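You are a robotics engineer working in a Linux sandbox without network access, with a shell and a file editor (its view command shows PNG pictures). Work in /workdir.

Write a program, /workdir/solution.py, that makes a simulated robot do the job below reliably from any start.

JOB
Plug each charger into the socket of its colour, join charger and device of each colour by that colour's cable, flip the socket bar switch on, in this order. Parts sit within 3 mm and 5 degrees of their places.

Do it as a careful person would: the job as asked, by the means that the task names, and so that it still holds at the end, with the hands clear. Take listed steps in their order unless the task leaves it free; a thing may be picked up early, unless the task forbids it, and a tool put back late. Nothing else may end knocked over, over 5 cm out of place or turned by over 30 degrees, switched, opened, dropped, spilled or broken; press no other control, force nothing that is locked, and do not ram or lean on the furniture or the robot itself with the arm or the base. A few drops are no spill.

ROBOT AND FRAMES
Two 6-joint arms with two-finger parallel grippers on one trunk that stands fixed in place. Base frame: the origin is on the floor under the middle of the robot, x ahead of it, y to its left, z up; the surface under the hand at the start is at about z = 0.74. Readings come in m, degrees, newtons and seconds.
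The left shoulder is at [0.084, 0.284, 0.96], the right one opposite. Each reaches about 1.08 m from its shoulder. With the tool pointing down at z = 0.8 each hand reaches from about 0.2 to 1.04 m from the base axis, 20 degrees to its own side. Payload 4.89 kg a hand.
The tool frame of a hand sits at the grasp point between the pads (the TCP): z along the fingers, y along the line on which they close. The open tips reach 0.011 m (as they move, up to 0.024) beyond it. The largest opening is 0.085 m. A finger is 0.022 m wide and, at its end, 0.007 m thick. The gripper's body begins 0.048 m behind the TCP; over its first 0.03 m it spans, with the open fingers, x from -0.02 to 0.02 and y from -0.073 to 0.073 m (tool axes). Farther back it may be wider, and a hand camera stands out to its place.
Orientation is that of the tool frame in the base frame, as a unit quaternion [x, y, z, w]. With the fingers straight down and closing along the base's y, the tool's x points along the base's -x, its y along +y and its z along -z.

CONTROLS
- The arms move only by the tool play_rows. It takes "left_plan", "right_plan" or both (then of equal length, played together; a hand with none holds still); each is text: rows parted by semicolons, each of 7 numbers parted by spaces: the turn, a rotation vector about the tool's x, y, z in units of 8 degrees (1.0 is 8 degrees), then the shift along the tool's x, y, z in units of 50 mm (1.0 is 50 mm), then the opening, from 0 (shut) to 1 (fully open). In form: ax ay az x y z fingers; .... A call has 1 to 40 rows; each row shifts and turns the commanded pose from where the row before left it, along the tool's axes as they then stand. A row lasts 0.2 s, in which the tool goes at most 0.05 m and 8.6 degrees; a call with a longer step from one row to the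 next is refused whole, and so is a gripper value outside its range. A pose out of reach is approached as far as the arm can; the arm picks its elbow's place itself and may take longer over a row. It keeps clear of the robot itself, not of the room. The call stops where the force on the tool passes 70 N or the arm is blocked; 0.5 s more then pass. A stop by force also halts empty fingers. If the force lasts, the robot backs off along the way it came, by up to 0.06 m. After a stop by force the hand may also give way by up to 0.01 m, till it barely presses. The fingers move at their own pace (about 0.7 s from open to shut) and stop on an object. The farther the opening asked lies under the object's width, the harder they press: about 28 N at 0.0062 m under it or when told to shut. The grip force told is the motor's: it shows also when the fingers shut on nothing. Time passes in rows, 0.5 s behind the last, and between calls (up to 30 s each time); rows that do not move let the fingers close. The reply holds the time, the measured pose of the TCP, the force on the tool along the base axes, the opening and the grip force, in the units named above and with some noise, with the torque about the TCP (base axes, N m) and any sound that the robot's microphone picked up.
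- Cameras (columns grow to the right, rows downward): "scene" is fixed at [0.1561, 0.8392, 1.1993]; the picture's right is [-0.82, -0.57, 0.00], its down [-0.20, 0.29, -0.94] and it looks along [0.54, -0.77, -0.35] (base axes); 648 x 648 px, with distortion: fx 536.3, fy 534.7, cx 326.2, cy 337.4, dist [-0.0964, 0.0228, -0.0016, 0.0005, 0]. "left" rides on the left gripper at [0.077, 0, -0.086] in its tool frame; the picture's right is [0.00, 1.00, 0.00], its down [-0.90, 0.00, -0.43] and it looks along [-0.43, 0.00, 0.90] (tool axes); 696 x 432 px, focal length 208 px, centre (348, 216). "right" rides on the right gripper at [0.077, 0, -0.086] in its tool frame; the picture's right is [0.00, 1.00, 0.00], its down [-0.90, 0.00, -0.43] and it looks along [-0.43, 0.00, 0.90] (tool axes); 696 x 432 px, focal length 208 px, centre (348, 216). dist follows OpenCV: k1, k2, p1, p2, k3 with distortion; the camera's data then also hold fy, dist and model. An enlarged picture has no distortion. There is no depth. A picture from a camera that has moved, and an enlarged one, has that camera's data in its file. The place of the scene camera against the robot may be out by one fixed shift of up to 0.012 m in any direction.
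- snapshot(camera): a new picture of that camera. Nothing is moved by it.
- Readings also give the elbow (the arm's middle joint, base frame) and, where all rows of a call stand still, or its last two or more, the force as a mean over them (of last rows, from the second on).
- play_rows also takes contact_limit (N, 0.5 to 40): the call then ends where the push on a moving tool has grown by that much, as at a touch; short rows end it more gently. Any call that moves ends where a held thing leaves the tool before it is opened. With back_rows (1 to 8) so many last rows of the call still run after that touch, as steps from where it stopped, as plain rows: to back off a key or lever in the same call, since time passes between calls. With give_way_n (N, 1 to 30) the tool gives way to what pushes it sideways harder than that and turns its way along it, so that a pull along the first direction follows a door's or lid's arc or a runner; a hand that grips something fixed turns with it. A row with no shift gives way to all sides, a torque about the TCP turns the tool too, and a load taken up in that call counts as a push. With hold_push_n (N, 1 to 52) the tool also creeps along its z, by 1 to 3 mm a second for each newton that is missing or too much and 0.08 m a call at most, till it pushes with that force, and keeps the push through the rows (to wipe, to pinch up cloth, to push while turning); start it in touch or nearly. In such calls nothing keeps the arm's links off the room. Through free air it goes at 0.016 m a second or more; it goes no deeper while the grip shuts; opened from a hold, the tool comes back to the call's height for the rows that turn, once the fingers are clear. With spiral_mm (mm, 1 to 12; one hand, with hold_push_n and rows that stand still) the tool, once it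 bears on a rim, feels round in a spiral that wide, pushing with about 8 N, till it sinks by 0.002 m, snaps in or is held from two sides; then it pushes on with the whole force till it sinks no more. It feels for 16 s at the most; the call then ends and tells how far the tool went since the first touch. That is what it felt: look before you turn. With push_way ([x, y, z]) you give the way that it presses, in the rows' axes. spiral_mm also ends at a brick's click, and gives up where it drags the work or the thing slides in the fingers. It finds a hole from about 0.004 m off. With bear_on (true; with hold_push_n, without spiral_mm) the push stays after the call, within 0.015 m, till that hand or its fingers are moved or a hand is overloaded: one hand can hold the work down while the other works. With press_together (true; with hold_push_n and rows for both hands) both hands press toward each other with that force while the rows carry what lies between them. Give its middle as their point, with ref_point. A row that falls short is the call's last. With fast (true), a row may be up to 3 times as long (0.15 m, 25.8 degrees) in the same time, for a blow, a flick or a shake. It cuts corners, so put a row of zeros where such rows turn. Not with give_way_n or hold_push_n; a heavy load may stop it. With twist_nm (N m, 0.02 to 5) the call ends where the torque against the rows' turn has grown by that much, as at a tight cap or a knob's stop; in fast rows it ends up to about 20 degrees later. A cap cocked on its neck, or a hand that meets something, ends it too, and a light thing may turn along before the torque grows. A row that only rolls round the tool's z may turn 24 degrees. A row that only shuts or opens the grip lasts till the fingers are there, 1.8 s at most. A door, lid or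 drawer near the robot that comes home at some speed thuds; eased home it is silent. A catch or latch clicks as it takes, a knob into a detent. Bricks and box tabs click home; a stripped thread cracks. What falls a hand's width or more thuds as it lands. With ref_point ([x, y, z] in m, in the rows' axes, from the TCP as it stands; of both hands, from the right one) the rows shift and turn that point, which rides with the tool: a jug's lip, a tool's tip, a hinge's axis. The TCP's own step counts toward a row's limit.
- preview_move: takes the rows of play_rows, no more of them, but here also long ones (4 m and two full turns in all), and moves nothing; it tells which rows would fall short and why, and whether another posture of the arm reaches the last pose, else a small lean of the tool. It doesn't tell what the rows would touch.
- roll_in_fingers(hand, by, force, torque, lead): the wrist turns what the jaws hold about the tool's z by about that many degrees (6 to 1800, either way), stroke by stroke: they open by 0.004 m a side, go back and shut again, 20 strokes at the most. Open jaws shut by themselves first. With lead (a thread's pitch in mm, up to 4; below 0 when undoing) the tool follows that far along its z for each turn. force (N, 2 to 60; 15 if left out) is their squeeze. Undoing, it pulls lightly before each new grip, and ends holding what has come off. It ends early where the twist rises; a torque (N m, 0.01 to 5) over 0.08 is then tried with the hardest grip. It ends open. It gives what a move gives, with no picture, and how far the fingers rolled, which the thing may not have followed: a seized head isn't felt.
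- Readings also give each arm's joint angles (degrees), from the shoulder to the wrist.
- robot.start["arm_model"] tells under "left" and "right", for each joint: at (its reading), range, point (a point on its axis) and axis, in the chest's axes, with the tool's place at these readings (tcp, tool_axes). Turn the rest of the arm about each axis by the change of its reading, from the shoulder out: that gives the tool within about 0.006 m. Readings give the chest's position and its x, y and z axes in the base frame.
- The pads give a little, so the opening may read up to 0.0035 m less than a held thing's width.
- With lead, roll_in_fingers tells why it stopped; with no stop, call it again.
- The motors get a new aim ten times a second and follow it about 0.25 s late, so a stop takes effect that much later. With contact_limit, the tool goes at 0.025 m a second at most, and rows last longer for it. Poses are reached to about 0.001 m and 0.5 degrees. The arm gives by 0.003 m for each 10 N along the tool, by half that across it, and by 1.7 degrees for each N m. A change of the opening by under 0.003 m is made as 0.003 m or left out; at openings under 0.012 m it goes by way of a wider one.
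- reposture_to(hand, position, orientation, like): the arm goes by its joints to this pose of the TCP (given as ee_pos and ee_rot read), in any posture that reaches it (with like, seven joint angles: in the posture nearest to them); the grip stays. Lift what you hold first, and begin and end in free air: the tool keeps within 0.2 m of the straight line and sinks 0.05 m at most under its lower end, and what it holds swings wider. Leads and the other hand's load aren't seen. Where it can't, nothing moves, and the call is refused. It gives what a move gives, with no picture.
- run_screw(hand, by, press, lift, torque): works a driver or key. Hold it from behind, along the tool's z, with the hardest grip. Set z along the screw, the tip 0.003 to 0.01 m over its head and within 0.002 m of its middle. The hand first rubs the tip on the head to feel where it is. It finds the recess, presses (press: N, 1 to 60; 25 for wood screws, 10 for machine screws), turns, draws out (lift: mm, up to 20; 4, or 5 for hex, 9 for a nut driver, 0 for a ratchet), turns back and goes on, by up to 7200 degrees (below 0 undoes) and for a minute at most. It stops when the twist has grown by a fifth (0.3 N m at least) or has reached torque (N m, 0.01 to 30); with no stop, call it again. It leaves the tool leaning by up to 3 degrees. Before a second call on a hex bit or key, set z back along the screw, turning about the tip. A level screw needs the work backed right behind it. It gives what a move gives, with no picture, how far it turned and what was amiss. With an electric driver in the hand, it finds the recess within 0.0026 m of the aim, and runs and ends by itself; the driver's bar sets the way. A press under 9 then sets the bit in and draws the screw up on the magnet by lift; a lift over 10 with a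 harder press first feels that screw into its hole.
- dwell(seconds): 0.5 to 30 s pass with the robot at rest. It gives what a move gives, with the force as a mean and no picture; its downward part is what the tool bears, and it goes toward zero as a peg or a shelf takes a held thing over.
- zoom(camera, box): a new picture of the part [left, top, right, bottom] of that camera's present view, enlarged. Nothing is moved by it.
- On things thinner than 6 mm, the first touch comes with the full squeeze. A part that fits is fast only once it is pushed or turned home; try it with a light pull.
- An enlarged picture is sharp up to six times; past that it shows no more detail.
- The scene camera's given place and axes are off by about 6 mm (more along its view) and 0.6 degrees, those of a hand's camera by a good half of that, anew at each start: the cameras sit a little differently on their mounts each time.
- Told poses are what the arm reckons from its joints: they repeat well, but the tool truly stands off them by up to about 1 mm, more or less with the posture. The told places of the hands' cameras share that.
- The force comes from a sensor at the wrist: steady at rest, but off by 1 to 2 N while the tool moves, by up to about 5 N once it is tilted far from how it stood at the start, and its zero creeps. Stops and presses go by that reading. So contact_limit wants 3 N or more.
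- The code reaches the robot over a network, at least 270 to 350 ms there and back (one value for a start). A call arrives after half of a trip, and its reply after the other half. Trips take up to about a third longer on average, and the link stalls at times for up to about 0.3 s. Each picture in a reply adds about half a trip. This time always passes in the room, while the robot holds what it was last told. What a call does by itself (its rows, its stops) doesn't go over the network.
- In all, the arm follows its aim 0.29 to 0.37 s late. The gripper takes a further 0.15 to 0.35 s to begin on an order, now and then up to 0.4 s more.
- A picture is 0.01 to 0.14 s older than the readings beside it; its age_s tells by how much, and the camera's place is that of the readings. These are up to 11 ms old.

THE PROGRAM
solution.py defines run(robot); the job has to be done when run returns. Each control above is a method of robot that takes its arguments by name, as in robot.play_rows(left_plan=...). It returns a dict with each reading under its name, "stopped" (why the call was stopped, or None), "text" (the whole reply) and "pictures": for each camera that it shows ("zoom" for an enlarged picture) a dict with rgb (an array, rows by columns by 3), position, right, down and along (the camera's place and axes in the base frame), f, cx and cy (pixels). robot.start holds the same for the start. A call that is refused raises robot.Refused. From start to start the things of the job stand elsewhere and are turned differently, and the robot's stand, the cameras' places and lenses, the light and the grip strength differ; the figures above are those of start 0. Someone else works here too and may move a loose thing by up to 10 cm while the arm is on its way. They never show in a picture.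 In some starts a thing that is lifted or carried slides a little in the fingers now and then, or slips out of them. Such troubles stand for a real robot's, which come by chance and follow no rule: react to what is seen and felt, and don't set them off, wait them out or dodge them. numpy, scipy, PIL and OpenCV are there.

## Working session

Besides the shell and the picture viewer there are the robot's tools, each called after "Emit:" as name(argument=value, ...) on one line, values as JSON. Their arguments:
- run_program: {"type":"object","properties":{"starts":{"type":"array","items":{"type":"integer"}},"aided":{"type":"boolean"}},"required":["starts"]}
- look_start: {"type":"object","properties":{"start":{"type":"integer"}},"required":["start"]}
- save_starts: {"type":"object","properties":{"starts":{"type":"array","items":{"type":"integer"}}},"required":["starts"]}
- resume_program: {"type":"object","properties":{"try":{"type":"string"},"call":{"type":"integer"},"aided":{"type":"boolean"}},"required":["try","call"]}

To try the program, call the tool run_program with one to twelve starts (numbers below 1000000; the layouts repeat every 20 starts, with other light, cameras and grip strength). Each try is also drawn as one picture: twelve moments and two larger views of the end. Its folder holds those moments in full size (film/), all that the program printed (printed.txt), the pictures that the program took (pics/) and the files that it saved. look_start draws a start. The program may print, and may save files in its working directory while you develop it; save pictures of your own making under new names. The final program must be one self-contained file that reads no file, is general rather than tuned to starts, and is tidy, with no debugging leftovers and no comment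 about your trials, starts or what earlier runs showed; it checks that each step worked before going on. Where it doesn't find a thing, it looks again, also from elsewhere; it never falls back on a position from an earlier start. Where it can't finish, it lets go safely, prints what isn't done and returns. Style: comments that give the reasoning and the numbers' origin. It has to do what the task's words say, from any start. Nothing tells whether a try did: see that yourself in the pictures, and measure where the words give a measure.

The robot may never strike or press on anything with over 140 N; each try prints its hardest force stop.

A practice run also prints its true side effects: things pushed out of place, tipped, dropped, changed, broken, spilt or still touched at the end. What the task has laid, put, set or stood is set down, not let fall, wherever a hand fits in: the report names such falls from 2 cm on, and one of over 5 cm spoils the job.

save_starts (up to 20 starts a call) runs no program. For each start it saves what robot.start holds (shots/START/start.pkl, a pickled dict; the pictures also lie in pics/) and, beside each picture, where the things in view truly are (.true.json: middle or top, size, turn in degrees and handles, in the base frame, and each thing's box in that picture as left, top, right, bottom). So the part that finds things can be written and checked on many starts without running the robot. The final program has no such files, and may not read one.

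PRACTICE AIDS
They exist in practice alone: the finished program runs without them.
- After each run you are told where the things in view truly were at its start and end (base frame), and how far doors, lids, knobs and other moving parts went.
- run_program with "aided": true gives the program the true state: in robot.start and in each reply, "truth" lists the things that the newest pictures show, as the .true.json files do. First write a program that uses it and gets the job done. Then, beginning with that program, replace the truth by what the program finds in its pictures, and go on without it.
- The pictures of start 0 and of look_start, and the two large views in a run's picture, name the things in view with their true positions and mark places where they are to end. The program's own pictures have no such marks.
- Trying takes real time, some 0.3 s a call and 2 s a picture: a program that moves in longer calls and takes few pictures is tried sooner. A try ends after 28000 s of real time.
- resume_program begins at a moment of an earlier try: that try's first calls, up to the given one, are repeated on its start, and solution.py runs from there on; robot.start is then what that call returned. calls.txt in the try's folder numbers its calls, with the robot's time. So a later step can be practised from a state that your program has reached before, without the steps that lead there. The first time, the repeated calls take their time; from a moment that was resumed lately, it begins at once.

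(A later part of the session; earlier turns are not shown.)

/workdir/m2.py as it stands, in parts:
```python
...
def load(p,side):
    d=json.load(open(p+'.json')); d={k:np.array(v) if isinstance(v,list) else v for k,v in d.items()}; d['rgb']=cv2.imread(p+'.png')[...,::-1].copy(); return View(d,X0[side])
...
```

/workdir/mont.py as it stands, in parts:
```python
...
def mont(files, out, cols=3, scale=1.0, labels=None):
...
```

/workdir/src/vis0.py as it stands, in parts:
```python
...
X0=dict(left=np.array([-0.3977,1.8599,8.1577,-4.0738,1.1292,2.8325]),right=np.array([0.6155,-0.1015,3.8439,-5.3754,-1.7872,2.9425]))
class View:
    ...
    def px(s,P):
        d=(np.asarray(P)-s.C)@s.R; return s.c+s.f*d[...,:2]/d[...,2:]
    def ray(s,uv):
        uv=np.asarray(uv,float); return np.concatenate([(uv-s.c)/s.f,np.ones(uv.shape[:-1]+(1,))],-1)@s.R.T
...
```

```bash
cd /workdir; cat src/ex5.py; cat src/ex6.py; cat cal1.py
```

```text
def main(robot):
    L, Rr = Arm(robot,'left'), Arm(robot,'right')
    L.go(([0.66,0.33,0.88],tool(-10)))
    for k,(name,c) in enumerate([('red',[0.675,0.34]),('green',[0.661,0.261]),('yellow',[0.582,0.357]),('purple',[0.567,0.279])]):
        u=np.array([np.cos(np.radians(-10)),np.sin(np.radians(-10)),0])
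        g=np.r_[c,0.785]-0.008*u
        L.grip=0.062/0.085
        L.go((g+[0,0,0.07],tool(-10)),(g,tool(-10)),step=0.03,tag='at')
        L.fingers(0)
        S=np.array([813.6,SY[name],780.9]); pre=(S+[-44.2-10,0,10]-DD['left'])/1000
        L.go((g+[0,0,0.06],tool(-10)),(pre+[0,0,0.05],tool()),(pre,tool()),step=0.03,tag='pre',still=1)
        x,rel=see(L,name,CH,np.r_[S+[-54,0,0],0,0,0],[5,5,5,3,5,1],'hand')
        p,R=toolfor(L,rel,S+[-44,0,0],np.eye(3))
        L.go((p+[-0.007,0,0],R)); L.go((p+[-0.005,0,0],R)); L.go((p+[-0.003,0,0],R))
        if k==0: creep(L,p,R,range(0,28,2),30)
        elif k==1: L.go((p+[0.024,0,0],R),contact_limit=30,free=False,step=0.002,tag='cl')
        else: L.go((p+[0.022,0,0],R),free=False,step=0.002,still=2,tag='plain')
        see(L,name,CH,predicted(L,rel),[5,5,5,3,5,1],'in')
        p=L.p.copy(); L.go((p,R),still=2,free=False)
        L.fingers(0.055); see(L,name,CH,predicted(L,rel),[5,5,5,3,5,1],'rel')
        L.go((p+[0,0,0.08],tool()))
def pick(a,c,verts,x0,back=2.5):
    x0=np.array(x0,float); R,t=pose(x0); yaw=x0[3]
    a.grip=0.03/0.085
    g=(t-back*R[:,0]-DD[a.side])/1000
    a.go((np.r_[g[:2],0.85],tool(yaw)),(np.r_[g[:2]+0.01*R[:2,0],0.80],tool(yaw)),still=1,tag='over')
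    x,rel=see(a,c,verts,x0,[5,5,1,5,.5,.5],'lying',half=[22,10,5])
    R,t=pose(x); yaw=x[3]; g=(t-back*R[:,0]-DD[a.side])/1000
    a.go((np.r_[g[:2],0.785],tool(yaw)),(np.r_[g[:2],0.773],tool(yaw)),step=0.01)
    a.go((np.r_[g[:2],0.760],tool(yaw)),step=0.001,contact_limit=4,free=False,tag='touch')
    a.go((np.r_[g[:2],a.p[2]+0.0015],tool(yaw)),still=1)
    a.fingers(0)
    x,rel=see(a,c,verts,x,[3,3,2,3,3,1],'grip',half=[22,10,5])
    return rel
def main(robot):
    L, Rr = Arm(robot,'left'), Arm(robot,'right')
    L.go(([0.6,0.2,0.87],tool(90)))
    rel=pick(L,'green',WIDE,[529,144.5,747.5,90,0,0])
    P=np.array([785.8-28.25,261.2,779.8])
    p,R=toolfor(L,rel,P+[-21.3,0,0])
    L.go((L.p+[0,0,0.05],L.R),step=0.02,tag='lift'); robot.snapshot(camera='scene')
    see(L,'green',WIDE,predicted(L,rel),[2,1,2,2,5,1],'lifted',half=[22,10,5])
    L.go((p+[-0.05,0,0.03],R),(p+[-0.012,0,0],R),step=0.02,still=1); robot.snapshot(camera='scene')
    x,rel=see(L,'green',WIDE,predicted(L,rel),[2,1,2,2,5,1],'hand',half=[26,10,5])
    L.look(cube(p+[0.03,0,-0.02],[0.04,0.025,0.014]),3,'both')
    p,R=toolfor(L,rel,P+[-21.3,0,0])
    L.go((p+[-0.007,0,0],R)); L.go((p+[-0.005,0,0],R)); L.go((p+[-0.002,0,0],R),still=1)
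    see(L,'green',WIDE,predicted(L,rel),[2,1,2,2,5,1],'near',half=[26,10,5])
    creep(L,p,R,np.arange(0,18,1.5),16)
    see(L,'green',WIDE,predicted(L,rel),[2,1,2,2,5,1],'in',half=[26,10,5])
import sys; sys.path.insert(0,'src')
from base0 import *
from scipy.optimize import least_squares
from scipy import ndimage as ni
np.set_printoptions(precision=4,suppress=True,linewidth=200)
LOG=pickle.load(open('runs/004_start0/log.pkl','rb'))
W=dict(red=[1,-.5,-.5],yellow=[.6,.4,-1],green=[-.8,1,-.2],purple=[.2,-1,.8])
order=['yellow','green','purple','red']
def cam(pic,x):
    Rc=np.array([pic['right'],pic['down'],pic['along']]).T
    Rc=Rot.from_matrix(Rc).as_matrix()
    return pic['position']+Rc@x[:3]*1e-3, Rc@Rot.from_rotvec(x[3:6]*1e-3).as_matrix()
def proj(pic,x,P):
    C,Rc=cam(pic,x); d=(P-C)@Rc
    return np.stack([pic['cx']+pic['f']*d[:,0]/d[:,2]-.5,pic['cy']+pic['f']*d[:,1]/d[:,2]-.5],1)
def model(g,i):
    x,y,z,yaw,pitch,w,h,t=g
    P=[];N=[];S=[]
    for sgn,(a,b) in ((1,(w/2,h/2)),(-1,(w/2-t,h/2-t))):
        for s in np.linspace(-1,1,9):
            for k in (-1,1):
                P+=[(s*(w/2-10),k*b),(k*a,s*(h/2-10))]; N+=[(0,k*sgn),(k*sgn,0)]
    P=np.array(P);N=np.array(N,float)
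    u=np.array([-np.sin(yaw*1e-3),np.cos(yaw*1e-3),0]); v=np.array([0,0,1.])
    Q=np.array([x,y,z])+np.outer(P[:,0]+(i-1.5)*pitch,u)+np.outer(P[:,1],v)
    return Q*1e-3,(np.outer(-N[:,1],u)+np.outer(N[:,0],v)),(np.outer(N[:,0],u)+np.outer(N[:,1],v))
def measure(pic,x,g,i,reach):
    P,T,N=model(g,i); uv=proj(pic,x,P); t=proj(pic,x,P+T*1e-4)-uv; t/=np.linalg.norm(t,axis=1)[:,None]
    n=np.stack([t[:,1],-t[:,0]],1); n*=np.sign(((proj(pic,x,P+N*1e-4)-uv)*n).sum(1))[:,None]
    sig=cv2.GaussianBlur(pic['rgb'].astype(np.float32)@np.float32(W[order[i]]),(0,0),1.0)
    s=np.arange(-reach,reach+.01,.25)
    prof=0
    for k in (-2,-1,0,1,2):
        q=uv[:,None]+n[:,None]*s[None,:,None]+k*t[:,None]
        prof=prof+ni.map_coordinates(sig,[q[...,1],q[...,0]],order=1,cval=np.nan)/5
    gr=-ni.gaussian_filter1d(prof,3,axis=1,order=1,mode='nearest')*4
    ok=~np.isnan(gr).any(1); gr=np.nan_to_num(gr)
    j=gr.argmax(1); ok&=(j>0)&(j<len(s)-1); j=np.clip(j,1,len(s)-2); r=np.arange(len(j))
    a,b,c=gr[r,j-1],gr[r,j],gr[r,j+1]; off=s[j]+.25*.5*(a-c)/(a-2*b+c-1e-9)
    ok&=b>2
    return uv+n*off[:,None],n,ok
for side,ks in (('left',[0,1,2,4,5,6,7]),('right',[8,9,12,13,15])):
    x=np.zeros(6); g=np.array([811,299,774,0,80,66,52,5.])
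    for reach in (14,10,6,4,3,3):
        obs=[(k,i,*measure(LOG[k][3],x,g,i,reach)) for k in ks for i in range(4)]
        def res(v):
            return np.concatenate([((proj(LOG[k][3],v[:6],model(v[6:],i)[0])-q)*n).sum(1)[ok] for k,i,q,n,ok in obs]+[v[:6]/[3,3,3,6,6,6]*.3])
        s=least_squares(res,np.r_[x,g],loss='soft_l1',f_scale=0.5); x,g=s.x[:6],s.x[6:]
    print(side,x,g,'rms',np.sqrt(np.mean(s.fun**2)),'med',np.median(np.abs(s.fun)),len(s.fun))
    for k in ks:
        def r2(d): return np.concatenate([((proj(LOG[k][3],x,model(np.r_[g[:3]+d,g[3:]],i)[0])-q)*n).sum(1)[ok] for kk,i,q,n,ok in obs if kk==k])
        s=least_squares(r2,np.zeros(3),loss='soft_l1',f_scale=.5); print('  view',k,'shift mm',s.x,np.median(np.abs(s.fun)),len(s.fun))
    ims=[]
    for k in ks[:4]:
        im=LOG[k][3]['rgb'][...,::-1].copy()
        for i in range(4):
            for u,v in proj(LOG[k][3],x,model(g,i)[0]): cv2.circle(im,(int(round(u)),int(round(v))),1,(0,255,255),-1)
        ims.append(im)
    from mont import mont; mont(ims,f'v/{side}.png',2)
```

View /workdir/start0/pics/000_scene.png

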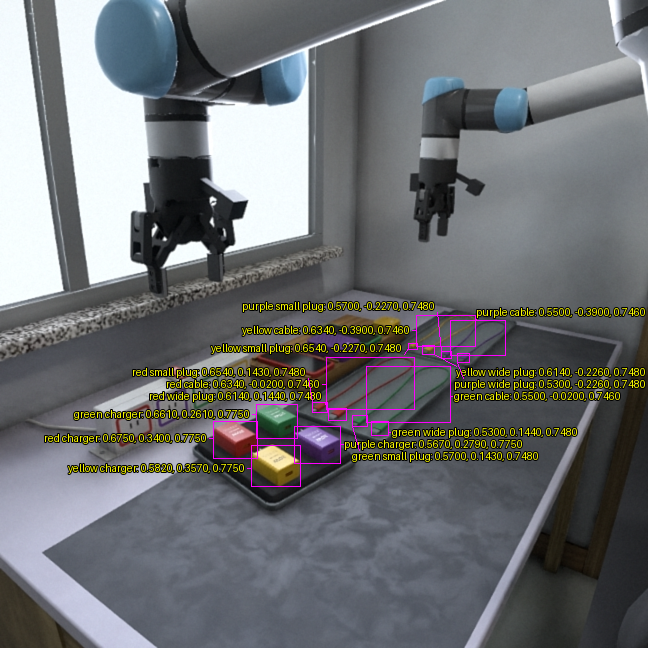

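View /workdir/start0/pics/000_left.png

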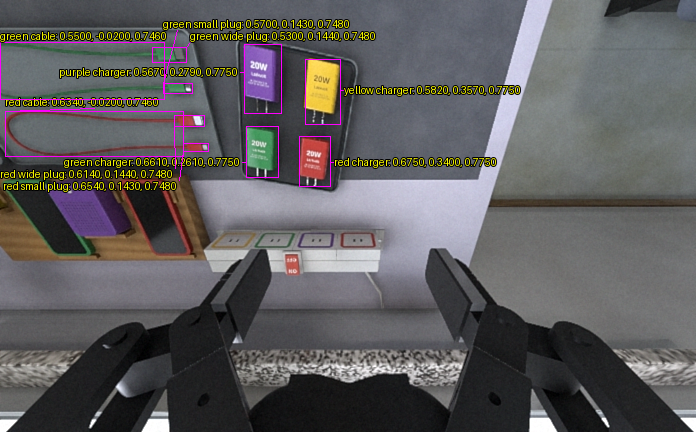

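View /workdir/start0/pics/000_right.png

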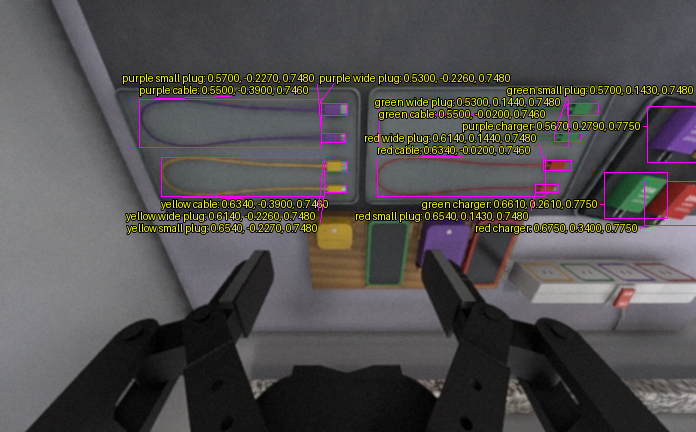

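```bash
cd /workdir; cat mont.py; for r in 002 003 004 005 006 007 008; do python3 - <<EOF
import pickle,numpy as np
from scipy.spatial.transform import Rotation as Rot
try:
    L=pickle.load(open('runs/${r}_start0/log.pkl','rb'))
except Exception as e:
    print('$r',e); raise SystemExit
print('$r',len(L))
for i,l in enumerate(L):
    e=Rot.from_matrix(l[2]@np.diag([-1.,1,-1])).as_euler('ZYX',degrees=True)
    print('  ',i,l[0],np.round(l[1],3),np.round(e),round(l[3]['f']),l[4] if len(l)>4 else '')
EOF
done; cat shots/0/pics/*left*.true.json | head -60; ls runs/007_start0
```

```text
import sys, cv2, numpy as np
def mont(files, out, cols=3, scale=1.0, labels=None):
    ims=[cv2.imread(f) if isinstance(f,str) else f for f in files]
    ims=[cv2.resize(i,None,fx=scale,fy=scale,interpolation=cv2.INTER_AREA if scale<1 else cv2.INTER_CUBIC) for i in ims]
    h=max(i.shape[0] for i in ims); w=max(i.shape[1] for i in ims)
    rows=(len(ims)+cols-1)//cols
    M=np.zeros((rows*h,cols*w,3),np.uint8)
    for k,i in enumerate(ims):
        r,c=divmod(k,cols); M[r*h:r*h+i.shape[0],c*w:c*w+i.shape[1]]=i
        t=labels[k] if labels else (files[k][-28:] if isinstance(files[k],str) else str(k))
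        cv2.putText(M,t,(c*w+4,r*h+14),0,0.45,(0,255,255),1)
    cv2.imwrite(out,M)
if __name__=='__main__':
    mont(sys.argv[4:],sys.argv[1],int(sys.argv[2]),float(sys.argv[3]))
002 19
003 [Errno 2] No such file or directory: 'runs/003_start0/log.pkl'
004 16
   0 left [0.808 0.295 0.896] [  0. -25.  -0.] 406 
   1 left [0.815 0.27  0.898] [ 35. -25.  -0.] 432 
   2 left [0.815 0.32  0.897] [-35. -25.   0.] 428 
   3 left [0.852 0.295 0.931] [ 0.  0. -0.] 444 
   4 left [0.743 0.295 0.89 ] [ -0. -45.   0.] 494 
   5 left [0.741 0.295 0.971] [ -0. -25.   0.] 606 
   6 left [0.83  0.338 0.894] [  0. -15. -20.] 407 
   7 left [0.831 0.252 0.896] [  0. -15.  20.] 409 
   8 right [0.706 0.194 0.989] [ 0. -3.  0.] 681 
   9 right [0.778 0.243 0.927] [ 23. -18.   2.] 557 
   10 right [0.778 0.245 0.927] [ 21. -19.   2.] 551 
   11 right [0.778 0.244 0.927] [ 21. -18.   2.] 551 
   12 right [0.744 0.295 0.889] [  0. -45.  -0.] 491 
   13 right [0.741 0.294 0.945] [  0. -31.   0.] 565 
   14 right [0.74  0.294 0.944] [  0. -31.  -0.] 565 
   15 right [0.792 0.269 0.916] [ -1. -22.  12.] 466 
005 [Errno 2] No such file or directory: 'runs/005_start0/log.pkl'
006 29
   0 left [0.596 0.275 0.841] [-10.  -0.   0.] 697 charger
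   1 left [0.559 0.28  0.847] [-10. -30.  -0.] 782 charger
   2 left [0.629 0.268 0.838] [-10.  30.   0.] 782 charger
   3 left [0.562 0.251 0.877] [ 80. -25.  -0.] 1183 charger
   4 left [0.667 0.341 0.788] [-10.   0.  -0.] 702 pre
   5 left [0.667 0.341 0.788] [-10.   0.  -0.] 702 grip
   6 left [0.758 0.412 0.792] [-0.  0.  0.] 754 hand
   7 left [0.772 0.411 0.79 ] [-0.  1. -0.] 754 in
   8 left [0.772 0.411 0.789] [-0. -0. -0.] 762 rel
   9 left [0.653 0.262 0.789] [-10.  -0.  -0.] 713 pre
   10 left [0.653 0.262 0.789] [-10.  -0.  -0.] 713 grip
   11 left [0.759 0.259 0.792] [ 0. -0. -0.] 758 hand
   12 left [0.773 0.26  0.79 ] [0. 1. 0.] 754 in
   13 left [0.772 0.26  0.791] [-0.  0. -0.] 755 rel
   14 right [0.728 0.065 0.833] [ -0. -35.   0.] 1070 device
   15 right [0.756 0.065 0.83 ] [ -0. -10.  -0.] 1057 device
   16 right [0.739 0.063 0.833] [-35. -25.   0.] 823 device
   17 right [ 0.729 -0.03   0.833] [ -0. -35.   0.] 1073 device
   18 right [ 0.756 -0.03   0.83 ] [ -0. -10.  -0.] 1045 device
   19 right [ 0.739 -0.028  0.834] [ 35. -25.  -0.] 817 device
   20 right [ 0.728 -0.127  0.833] [  0. -35.  -0.] 1081 device
   21 right [ 0.756 -0.127  0.83 ] [ -0. -10.   0.] 1057 device
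   22 right [ 0.739 -0.124  0.833] [ 35. -25.  -0.] 817 device
   23 right [ 0.728 -0.228  0.833] [ -0. -35.   0.] 1081 device
   24 right [ 0.756 -0.228  0.83 ] [ -0. -10.   0.] 1057 device
   25 right [ 0.739 -0.225  0.834] [ 35. -25.  -0.] 814 device
   26 right [ 0.634 -0.176  0.81 ] [90. 20.  0.] 1248 plug
   27 right [ 0.634 -0.215  0.82 ] [ 90. -15.   0.] 1248 plug
   28 right [ 0.632 -0.226  0.821] [ -0. -25.   0.] 1198 plug
007 12
   0 left [0.727 0.387 0.843] [-4. -0.  0.] 1013 hand
   1 left [0.763 0.388 0.844] [-6.  1. -0.] 999 in
   2 left [0.763 0.388 0.843] [-6.  1.  0.] 999 rel
   3 left [0.761 0.259 0.791] [ 0. -0.  0.] 731 hand
   4 left [0.787 0.26  0.791] [0. 1. 0.] 731 in
   5 left [0.787 0.26  0.79 ] [0. 0. 0.] 731 rel
   6 left [0.76  0.184 0.791] [0. 0. 0.] 731 hand
   7 left [0.787 0.184 0.79 ] [0. 0. 1.] 731 in
   8 left [0.787 0.184 0.79 ] [ 0. -0.  0.] 731 rel
   9 left [0.76  0.336 0.792] [ 0. -0.  0.] 731 hand
   10 left [0.786 0.336 0.792] [-0.  0.  0.] 737 in
   11 left [0.786 0.336 0.793] [-0. -1.  0.] 737 rel
008 7
   0 left [0.53  0.15  0.801] [90. -0.  0.] 1197 lying
   1 left [0.53  0.139 0.77 ] [90.  0.  0.] 1057 grip
   2 left [0.529 0.139 0.821] [90.  0.  0.] 1045 lifted
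   3 left [0.725 0.26  0.804] [0. 9. 0.] 922 hand
   4 left [0.725 0.26  0.804] [0. 9. 0.] 671 both
   5 left [0.739 0.26  0.805] [ 1. 17.  2.] 899 near
   6 left [0.741 0.26  0.805] [ 1. 18.  2.] 899 in
{"time_s": 0.0, "things": [{"name": "red charger", "centre": [0.675, 0.34, 0.775], "size": [0.027, 0.04, 0.072], "yaw": 170.0, "tilt": 90, "foot_top_z": [0.762, 0.789], "box": [299, 136, 330, 186]}, {"name": "green charger", "centre": [0.661, 0.261, 0.775], "size": [0.027, 0.04, 0.072], "yaw": 170.0, "tilt": 90, "foot_top_z": [0.762, 0.789], "box": [246, 126, 278, 177]}, {"name": "yellow charger", "centre": [0.582, 0.357, 0.775], "size": [0.027, 0.04, 0.072], "yaw": 170.0, "tilt": 90, "foot_top_z": [0.762, 0.789], "box": [305, 59, 340, 124]}, {"name": "purple charger", "centre": [0.567, 0.279, 0.775], "size": [0.027, 0.04, 0.072], "yaw": 170.0, "tilt": 90, "foot_top_z": [0.762, 0.789], "box": [244, 44, 281, 113]}, {"name": "red cable", "centre": [0.634, -0.02, 0.746], "corners": [[0.654, 0.124, 0.748], [0.614, 0.124, 0.748], [0.616, -0.146, 0.746], [0.652, -0.146, 0.746]], "top_z": 0.749, "box": [5, 111, 183, 156]}, {"name": "red wide plug", "centre": [0.614, 0.144, 0.748], "size": [0.009, 0.016, 0.041], "yaw": 91.0, "tilt": 90, "foot_top_z": [0.744, 0.753], "box": [174, 115, 204, 126]}, {"name": "red small plug", "centre": [0.654, 0.143, 0.748], "size": [0.008, 0.013, 0.038], "yaw": 88.0, "tilt": 90, "foot_top_z": [0.744, 0.752], "box": [183, 143, 208, 151]}, {"name": "green cable", "centre": [0.55, -0.02, 0.746], "corners": [[0.57, 0.124, 0.748], [0.53, 0.124, 0.748], [0.532, -0.146, 0.746], [0.568, -0.146, 0.746]], "top_z": 0.749, "box": [0, 42, 164, 99]}, {"name": "green wide plug", "centre": [0.53, 0.144, 0.748], "size": [0.009, 0.016, 0.041], "yaw": 91.0, "tilt": 90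, "foot_top_z": [0.744, 0.753], "box": [152, 47, 186, 62]}, {"name": "green small plug", "centre": [0.57, 0.143, 0.748], "size": [0.008, 0.013, 0.038], "yaw": 87.0, "tilt": 90, "foot_top_z": [0.744, 0.752], "box": [163, 83, 192, 93]}, {"name": "yellow cable", "centre": [0.634, -0.39, 0.746], "corners": [[0.654, -0.246, 0.748], [0.614, -0.246, 0.748], [0.615, -0.516, 0.746], [0.652, -0.516, 0.746]], "top_z": 0.749}, {"name": "yellow wide plug", "centre": [0.614, -0.226, 0.748], "size": [0.009, 0.016, 0.041], "yaw": 91.0, "tilt": 90, "foot_top_z": [0.744, 0.753]}, {"name": "yellow small plug", "centre": [0.654, -0.227, 0.748], "size": [0.008, 0.013, 0.038], "yaw": 89.0, "tilt": 90, "foot_top_z": [0.744, 0.752]}, {"name": "purple cable", "centre": [0.55, -0.39, 0.746], "corners": [[0.57, -0.246, 0.748], [0.53, -0.246, 0.748], [0.531, -0.516, 0.746], [0.568, -0.516, 0.746]], "top_z": 0.749}, {"name": "purple wide plug", "centre": [0.53, -0.226, 0.748], "size": [0.009, 0.016, 0.041], "yaw": 91.0, "tilt": 90, "foot_top_z": [0.744, 0.753]}, {"name": "purple small plug", "centre": [0.57, -0.227, 0.748], "size": [0.008, 0.013, 0.038], "yaw": 89.0, "tilt": 90, "foot_top_z": [0.744, 0.752]}]}calls.txt
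film
film.png
fit_01_hand.png
fit_02_in.png
fit_03_rel.png
fit_04_hand.png
fit_05_in.png
fit_06_rel.png
fit_07_hand.png
fit_08_in.png
fit_09_rel.png
fit_10_hand.png
fit_11_in.png
fit_12_rel.png
log.pkl
pics
printed.txt
solution.pyTraceback (most recent call last):
  File "<stdin>", line 9, in <module>
KeyError: 2
```

```bash
cd /workdir; ls shots/0/pics; python3 - <<'EOF'
import sys; sys.path.insert(0,'.')
from mont import mont
import cv2,glob
ims=[cv2.imread(glob.glob(f'shots/{i}/pics/*left.png')[0]) for i in range(20)]
mont(ims,'v/all_left.png',4,0.6)
EOF
```

```text
000_left.json
000_left.png
000_left.true.json
000_right.json
000_right.png
000_right.true.json
000_scene.json
000_scene.png
000_scene.true.json
```

View /workdir/v/all_left.png

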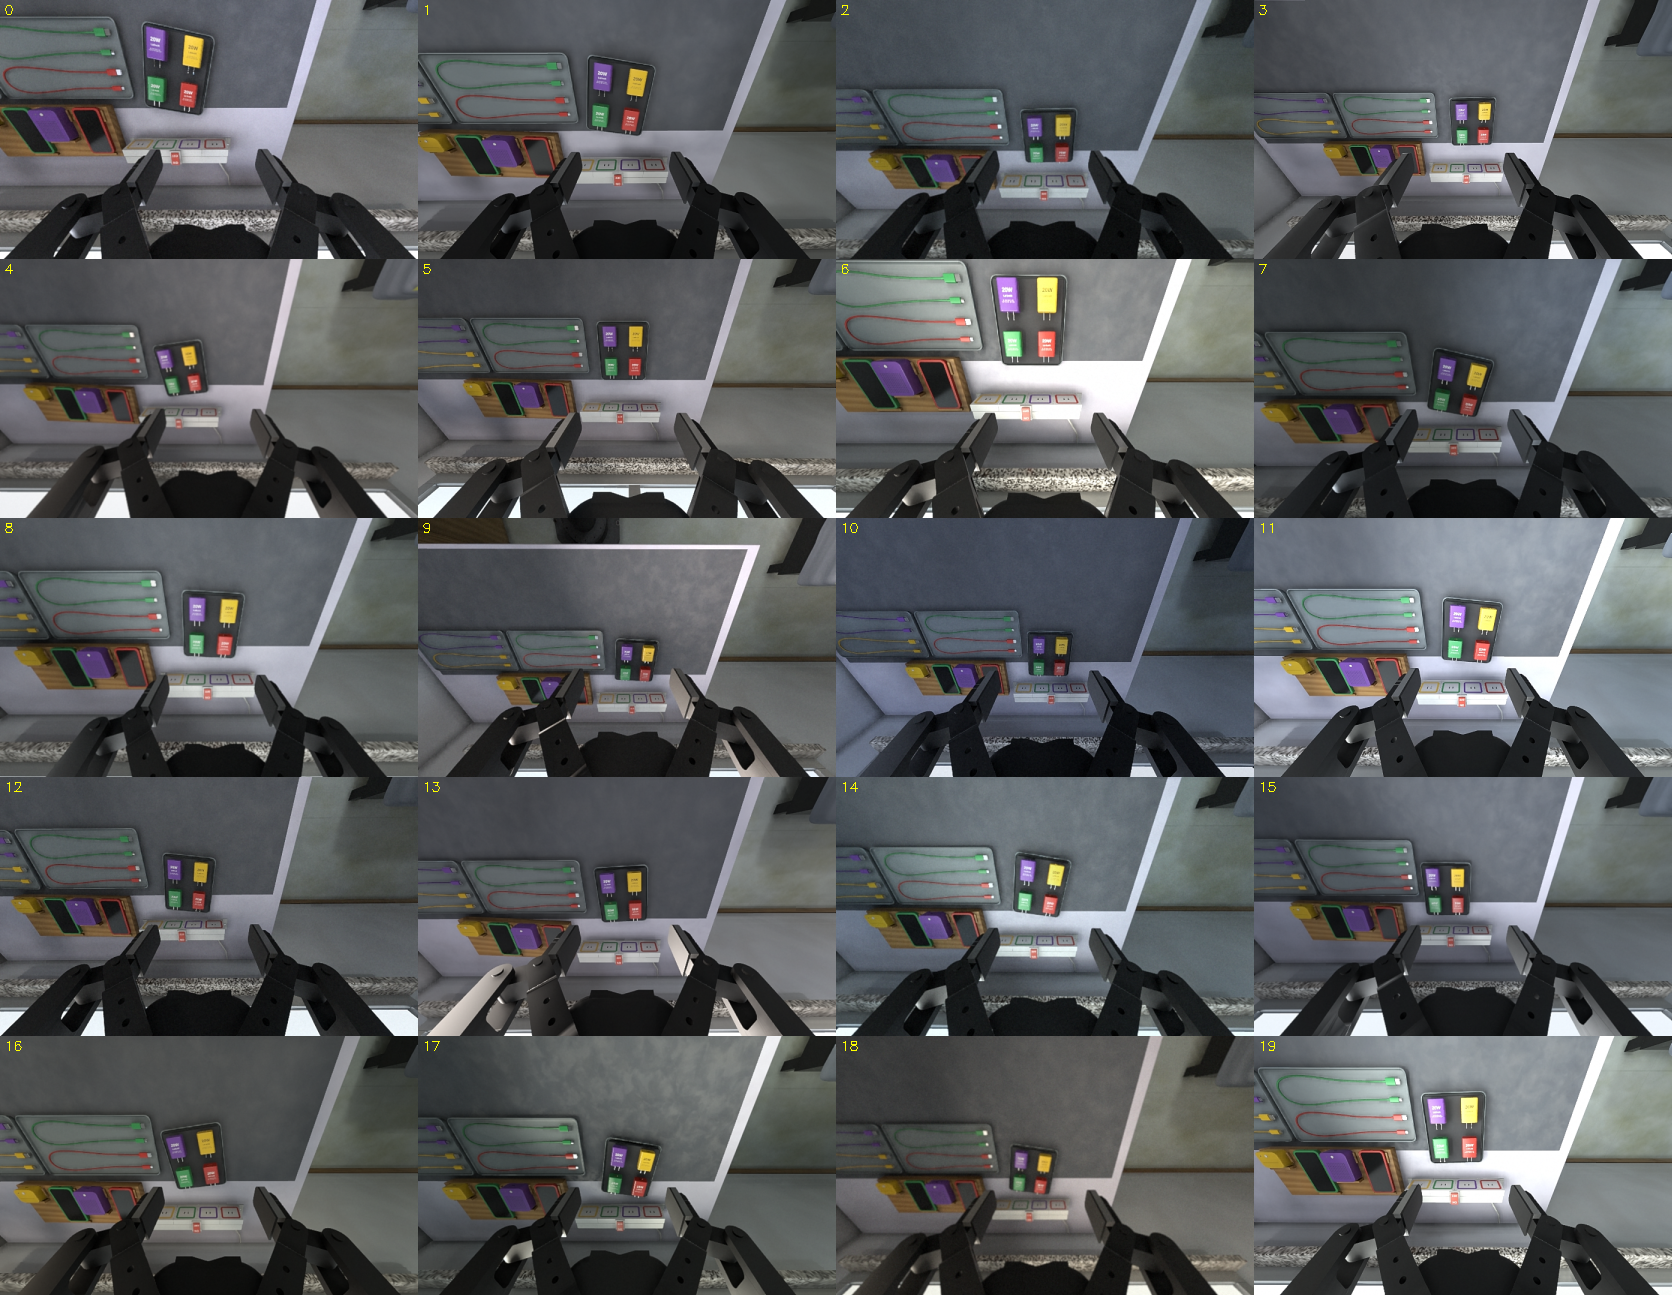

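```bash
cd /workdir; python3 - <<'EOF'
import sys; sys.path.insert(0,'.')
from mont import mont
import cv2,glob,pickle
L=pickle.load(open('runs/008_start0/log.pkl','rb'))
L6=pickle.load(open('runs/006_start0/log.pkl','rb'))
ims=[l[3]['rgb'][...,::-1].copy() for l in [L[0],L[1],L[3],L[5],L6[26],L6[27],L6[28],L6[23]]]
mont(ims,'v/a.png',2,1)
EOF
```

```text
(no output)
```

View /workdir/v/a.png

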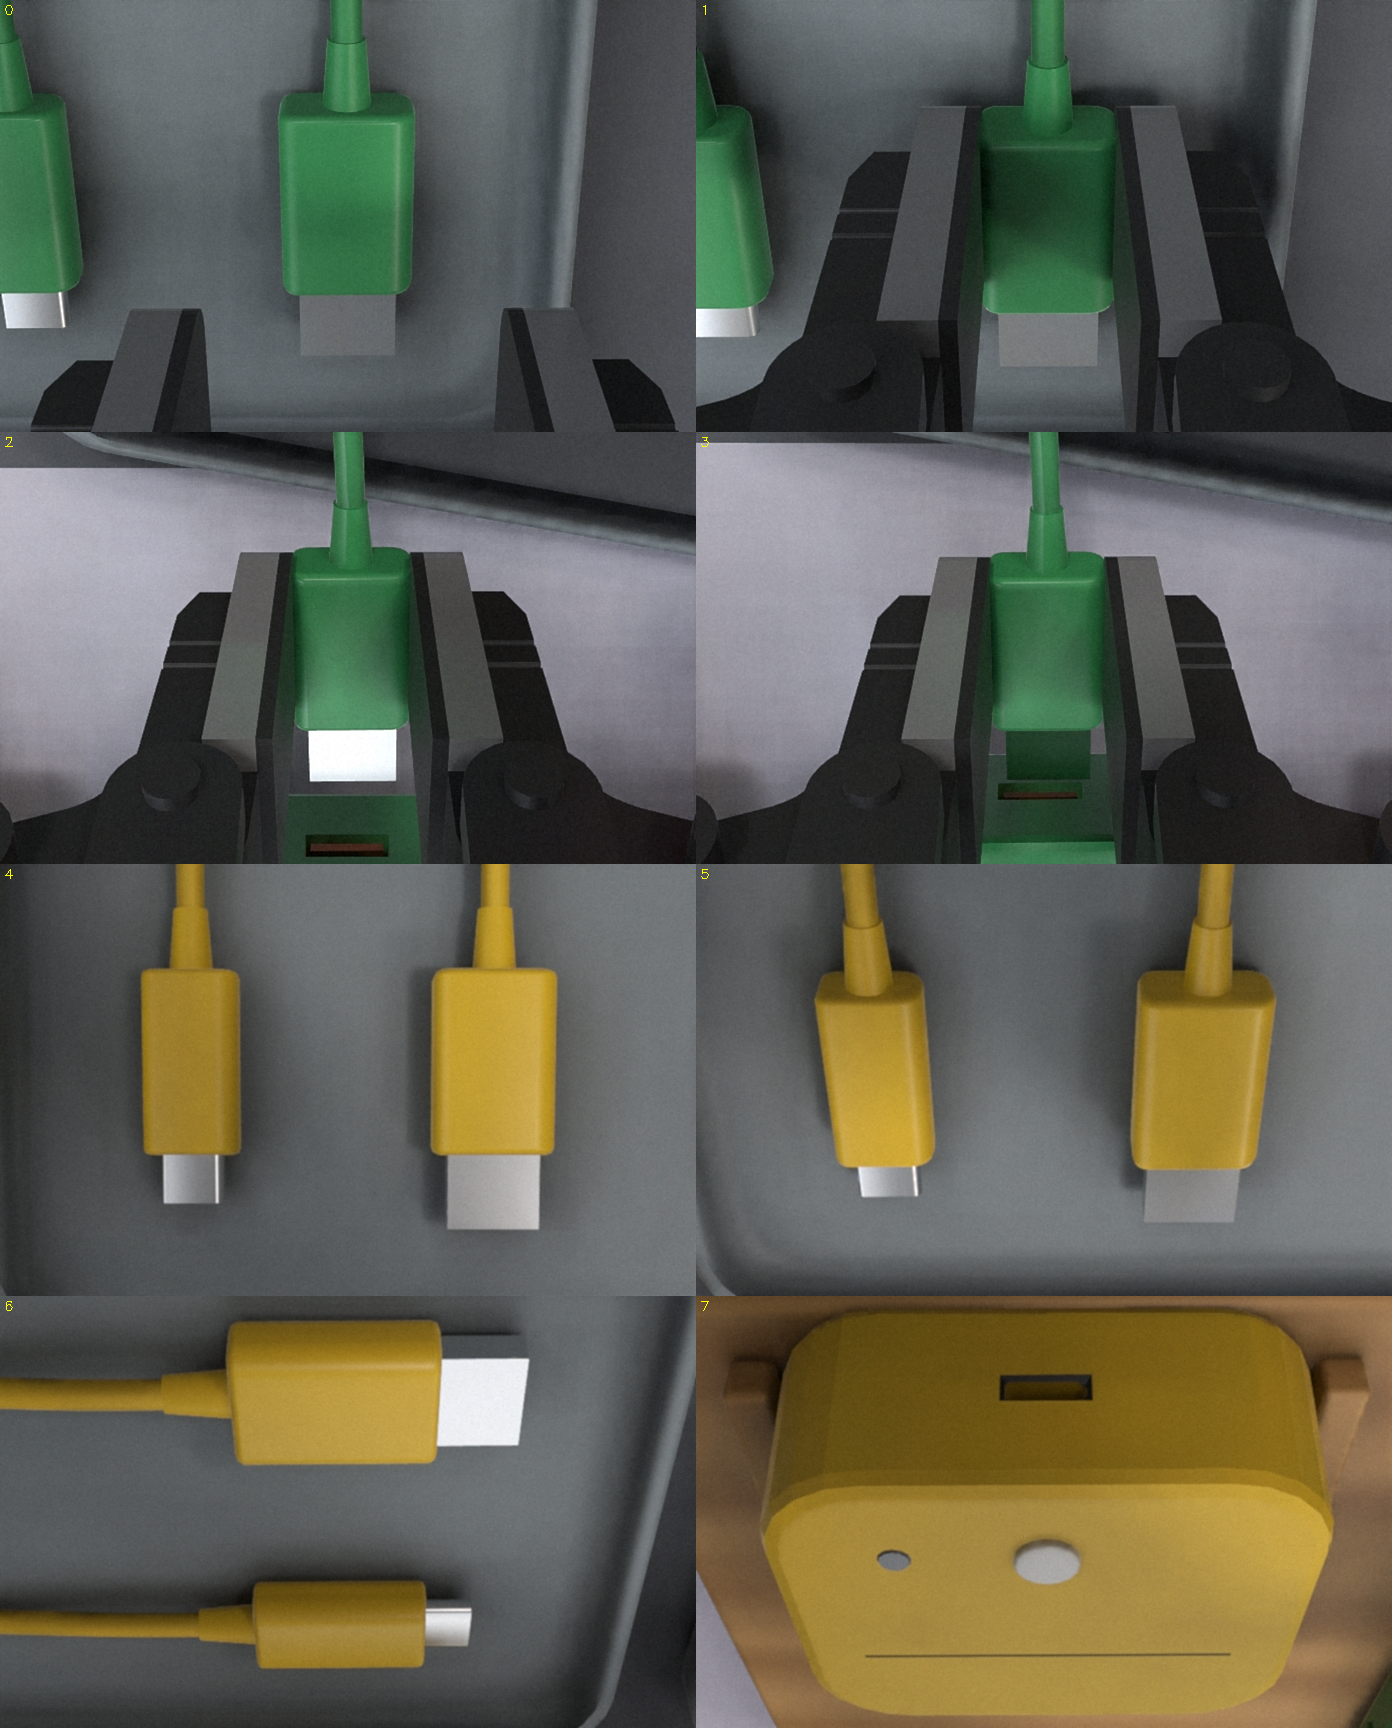

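```bash
cd /workdir; cat > cal2.py <<'EOF'
import numpy as np, cv2, pickle, time
from vis0 import *
def calibrate(pics,verbose=True):
    sift=cv2.SIFT_create(1500,contrastThreshold=0.01)
    F=[]
    for p in pics:
        g=cv2.cvtColor(p['rgb'],cv2.COLOR_RGB2GRAY)
        k,d=sift.detectAndCompute(g,None); F.append((np.array([q.pt for q in k])-0.25,d))
    n=len(pics); UV=np.full((len(F[0][0]),n,2),np.nan); UV[:,0]=F[0][0]
    V=[View(p,np.zeros(6)) for p in pics]
    for j in range(1,n):
        for a,b in cv2.BFMatcher().knnMatch(F[0][1],F[j][1],k=2):
            if a.distance<0.8*b.distance:
                d0,d1=V[0].ray(F[0][0][a.queryIdx]),V[j].ray(F[j][0][a.trainIdx]); c=np.cross(d0,d1)
                if abs((V[0].C-V[j].C)@c)/np.linalg.norm(c)<12: UV[a.queryIdx,j]=F[j][0][a.trainIdx]
    def res(x,UV):
        V=[View(p,x) for p in pics]; M=~np.isnan(UV[...,0]); U=np.nan_to_num(UV)
        D=np.stack([v.ray(U[:,j]) for j,v in enumerate(V)],1); D/=np.linalg.norm(D,axis=2,keepdims=True)
        A=(np.eye(3)-D[...,None]*D[...,None,:])*M[...,None,None]
        P=np.linalg.solve(A.sum(1)+1e-9*np.eye(3),np.einsum('tvij,vj->ti',A,np.array([v.C for v in V]))[...,None])[...,0]
        return np.stack([v.px(P)-U[:,j] for j,v in enumerate(V)],1)*M[...,None],P
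    x=np.zeros(6)
    UV=UV[(~np.isnan(UV[...,0])).sum(1)>=2]
    for scale,lim in ((4,25),(2,8),(1,3),(.5,1.5),(.3,1.2)):
        e,P=res(x,UV); dist=(P-V[0].C)@V[0].R[:,2]
        keep=(np.abs(e).max((1,2))<lim)&(dist>100)&(dist<600)
        U=UV[keep]; M=~np.isnan(U[...,0])
        s=least_squares(lambda x:np.r_[res(x,U)[0][M].ravel(),x/[6,6,6,8,8,8]*.3],x,loss='cauchy',f_scale=scale); x=s.x
    cov=np.linalg.inv(s.jac.T@s.jac)*0.3**2
    if verbose: print('x',x,'sd',np.sqrt(np.diag(cov)),'tracks',len(U),'per view',M.sum(0),'med',np.median(np.abs(s.fun)))
    return x
if __name__=='__main__':
    L=pickle.load(open('runs/004_start0/log.pkl','rb'))
    t=time.time()
    calibrate([L[k][3] for k in [0,1,2,4,5,6,7]]); print(time.time()-t)
    calibrate([L[k][3] for k in [5,1,2,4,0,6,7]])
    calibrate([L[k][3] for k in [13,8,9,12,15]])
    print(X0)
EOF
python3 cal2.py
```

```text
x [-0.127  2.11   7.905 -4.536  0.654  7.494] sd [0.173 0.191 0.595 0.349 0.561 2.396] tracks 112 per view [112  13  11  22  76  20  11] med 0.14767787810333743
1.0644500255584717
x [-0.534  1.751  8.474 -5.18   1.055  7.16 ] sd [0.152 0.163 0.488 0.348 0.504 2.558] tracks 113 per view [113  13  10  23  73  15  17] med 0.15367797276570627
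x [ 1.059 -0.4    3.575 -5.12  -4.356  2.219] sd [0.274 0.211 0.204 0.755 0.817 1.108] tracks 109 per view [109  42  21  28  65] med 0.12799369717455988
{'left': array([-0.398,  1.86 ,  8.158, -4.074,  1.129,  2.833]), 'right': array([ 0.616, -0.102,  3.844, -5.375, -1.787,  2.942])}
```

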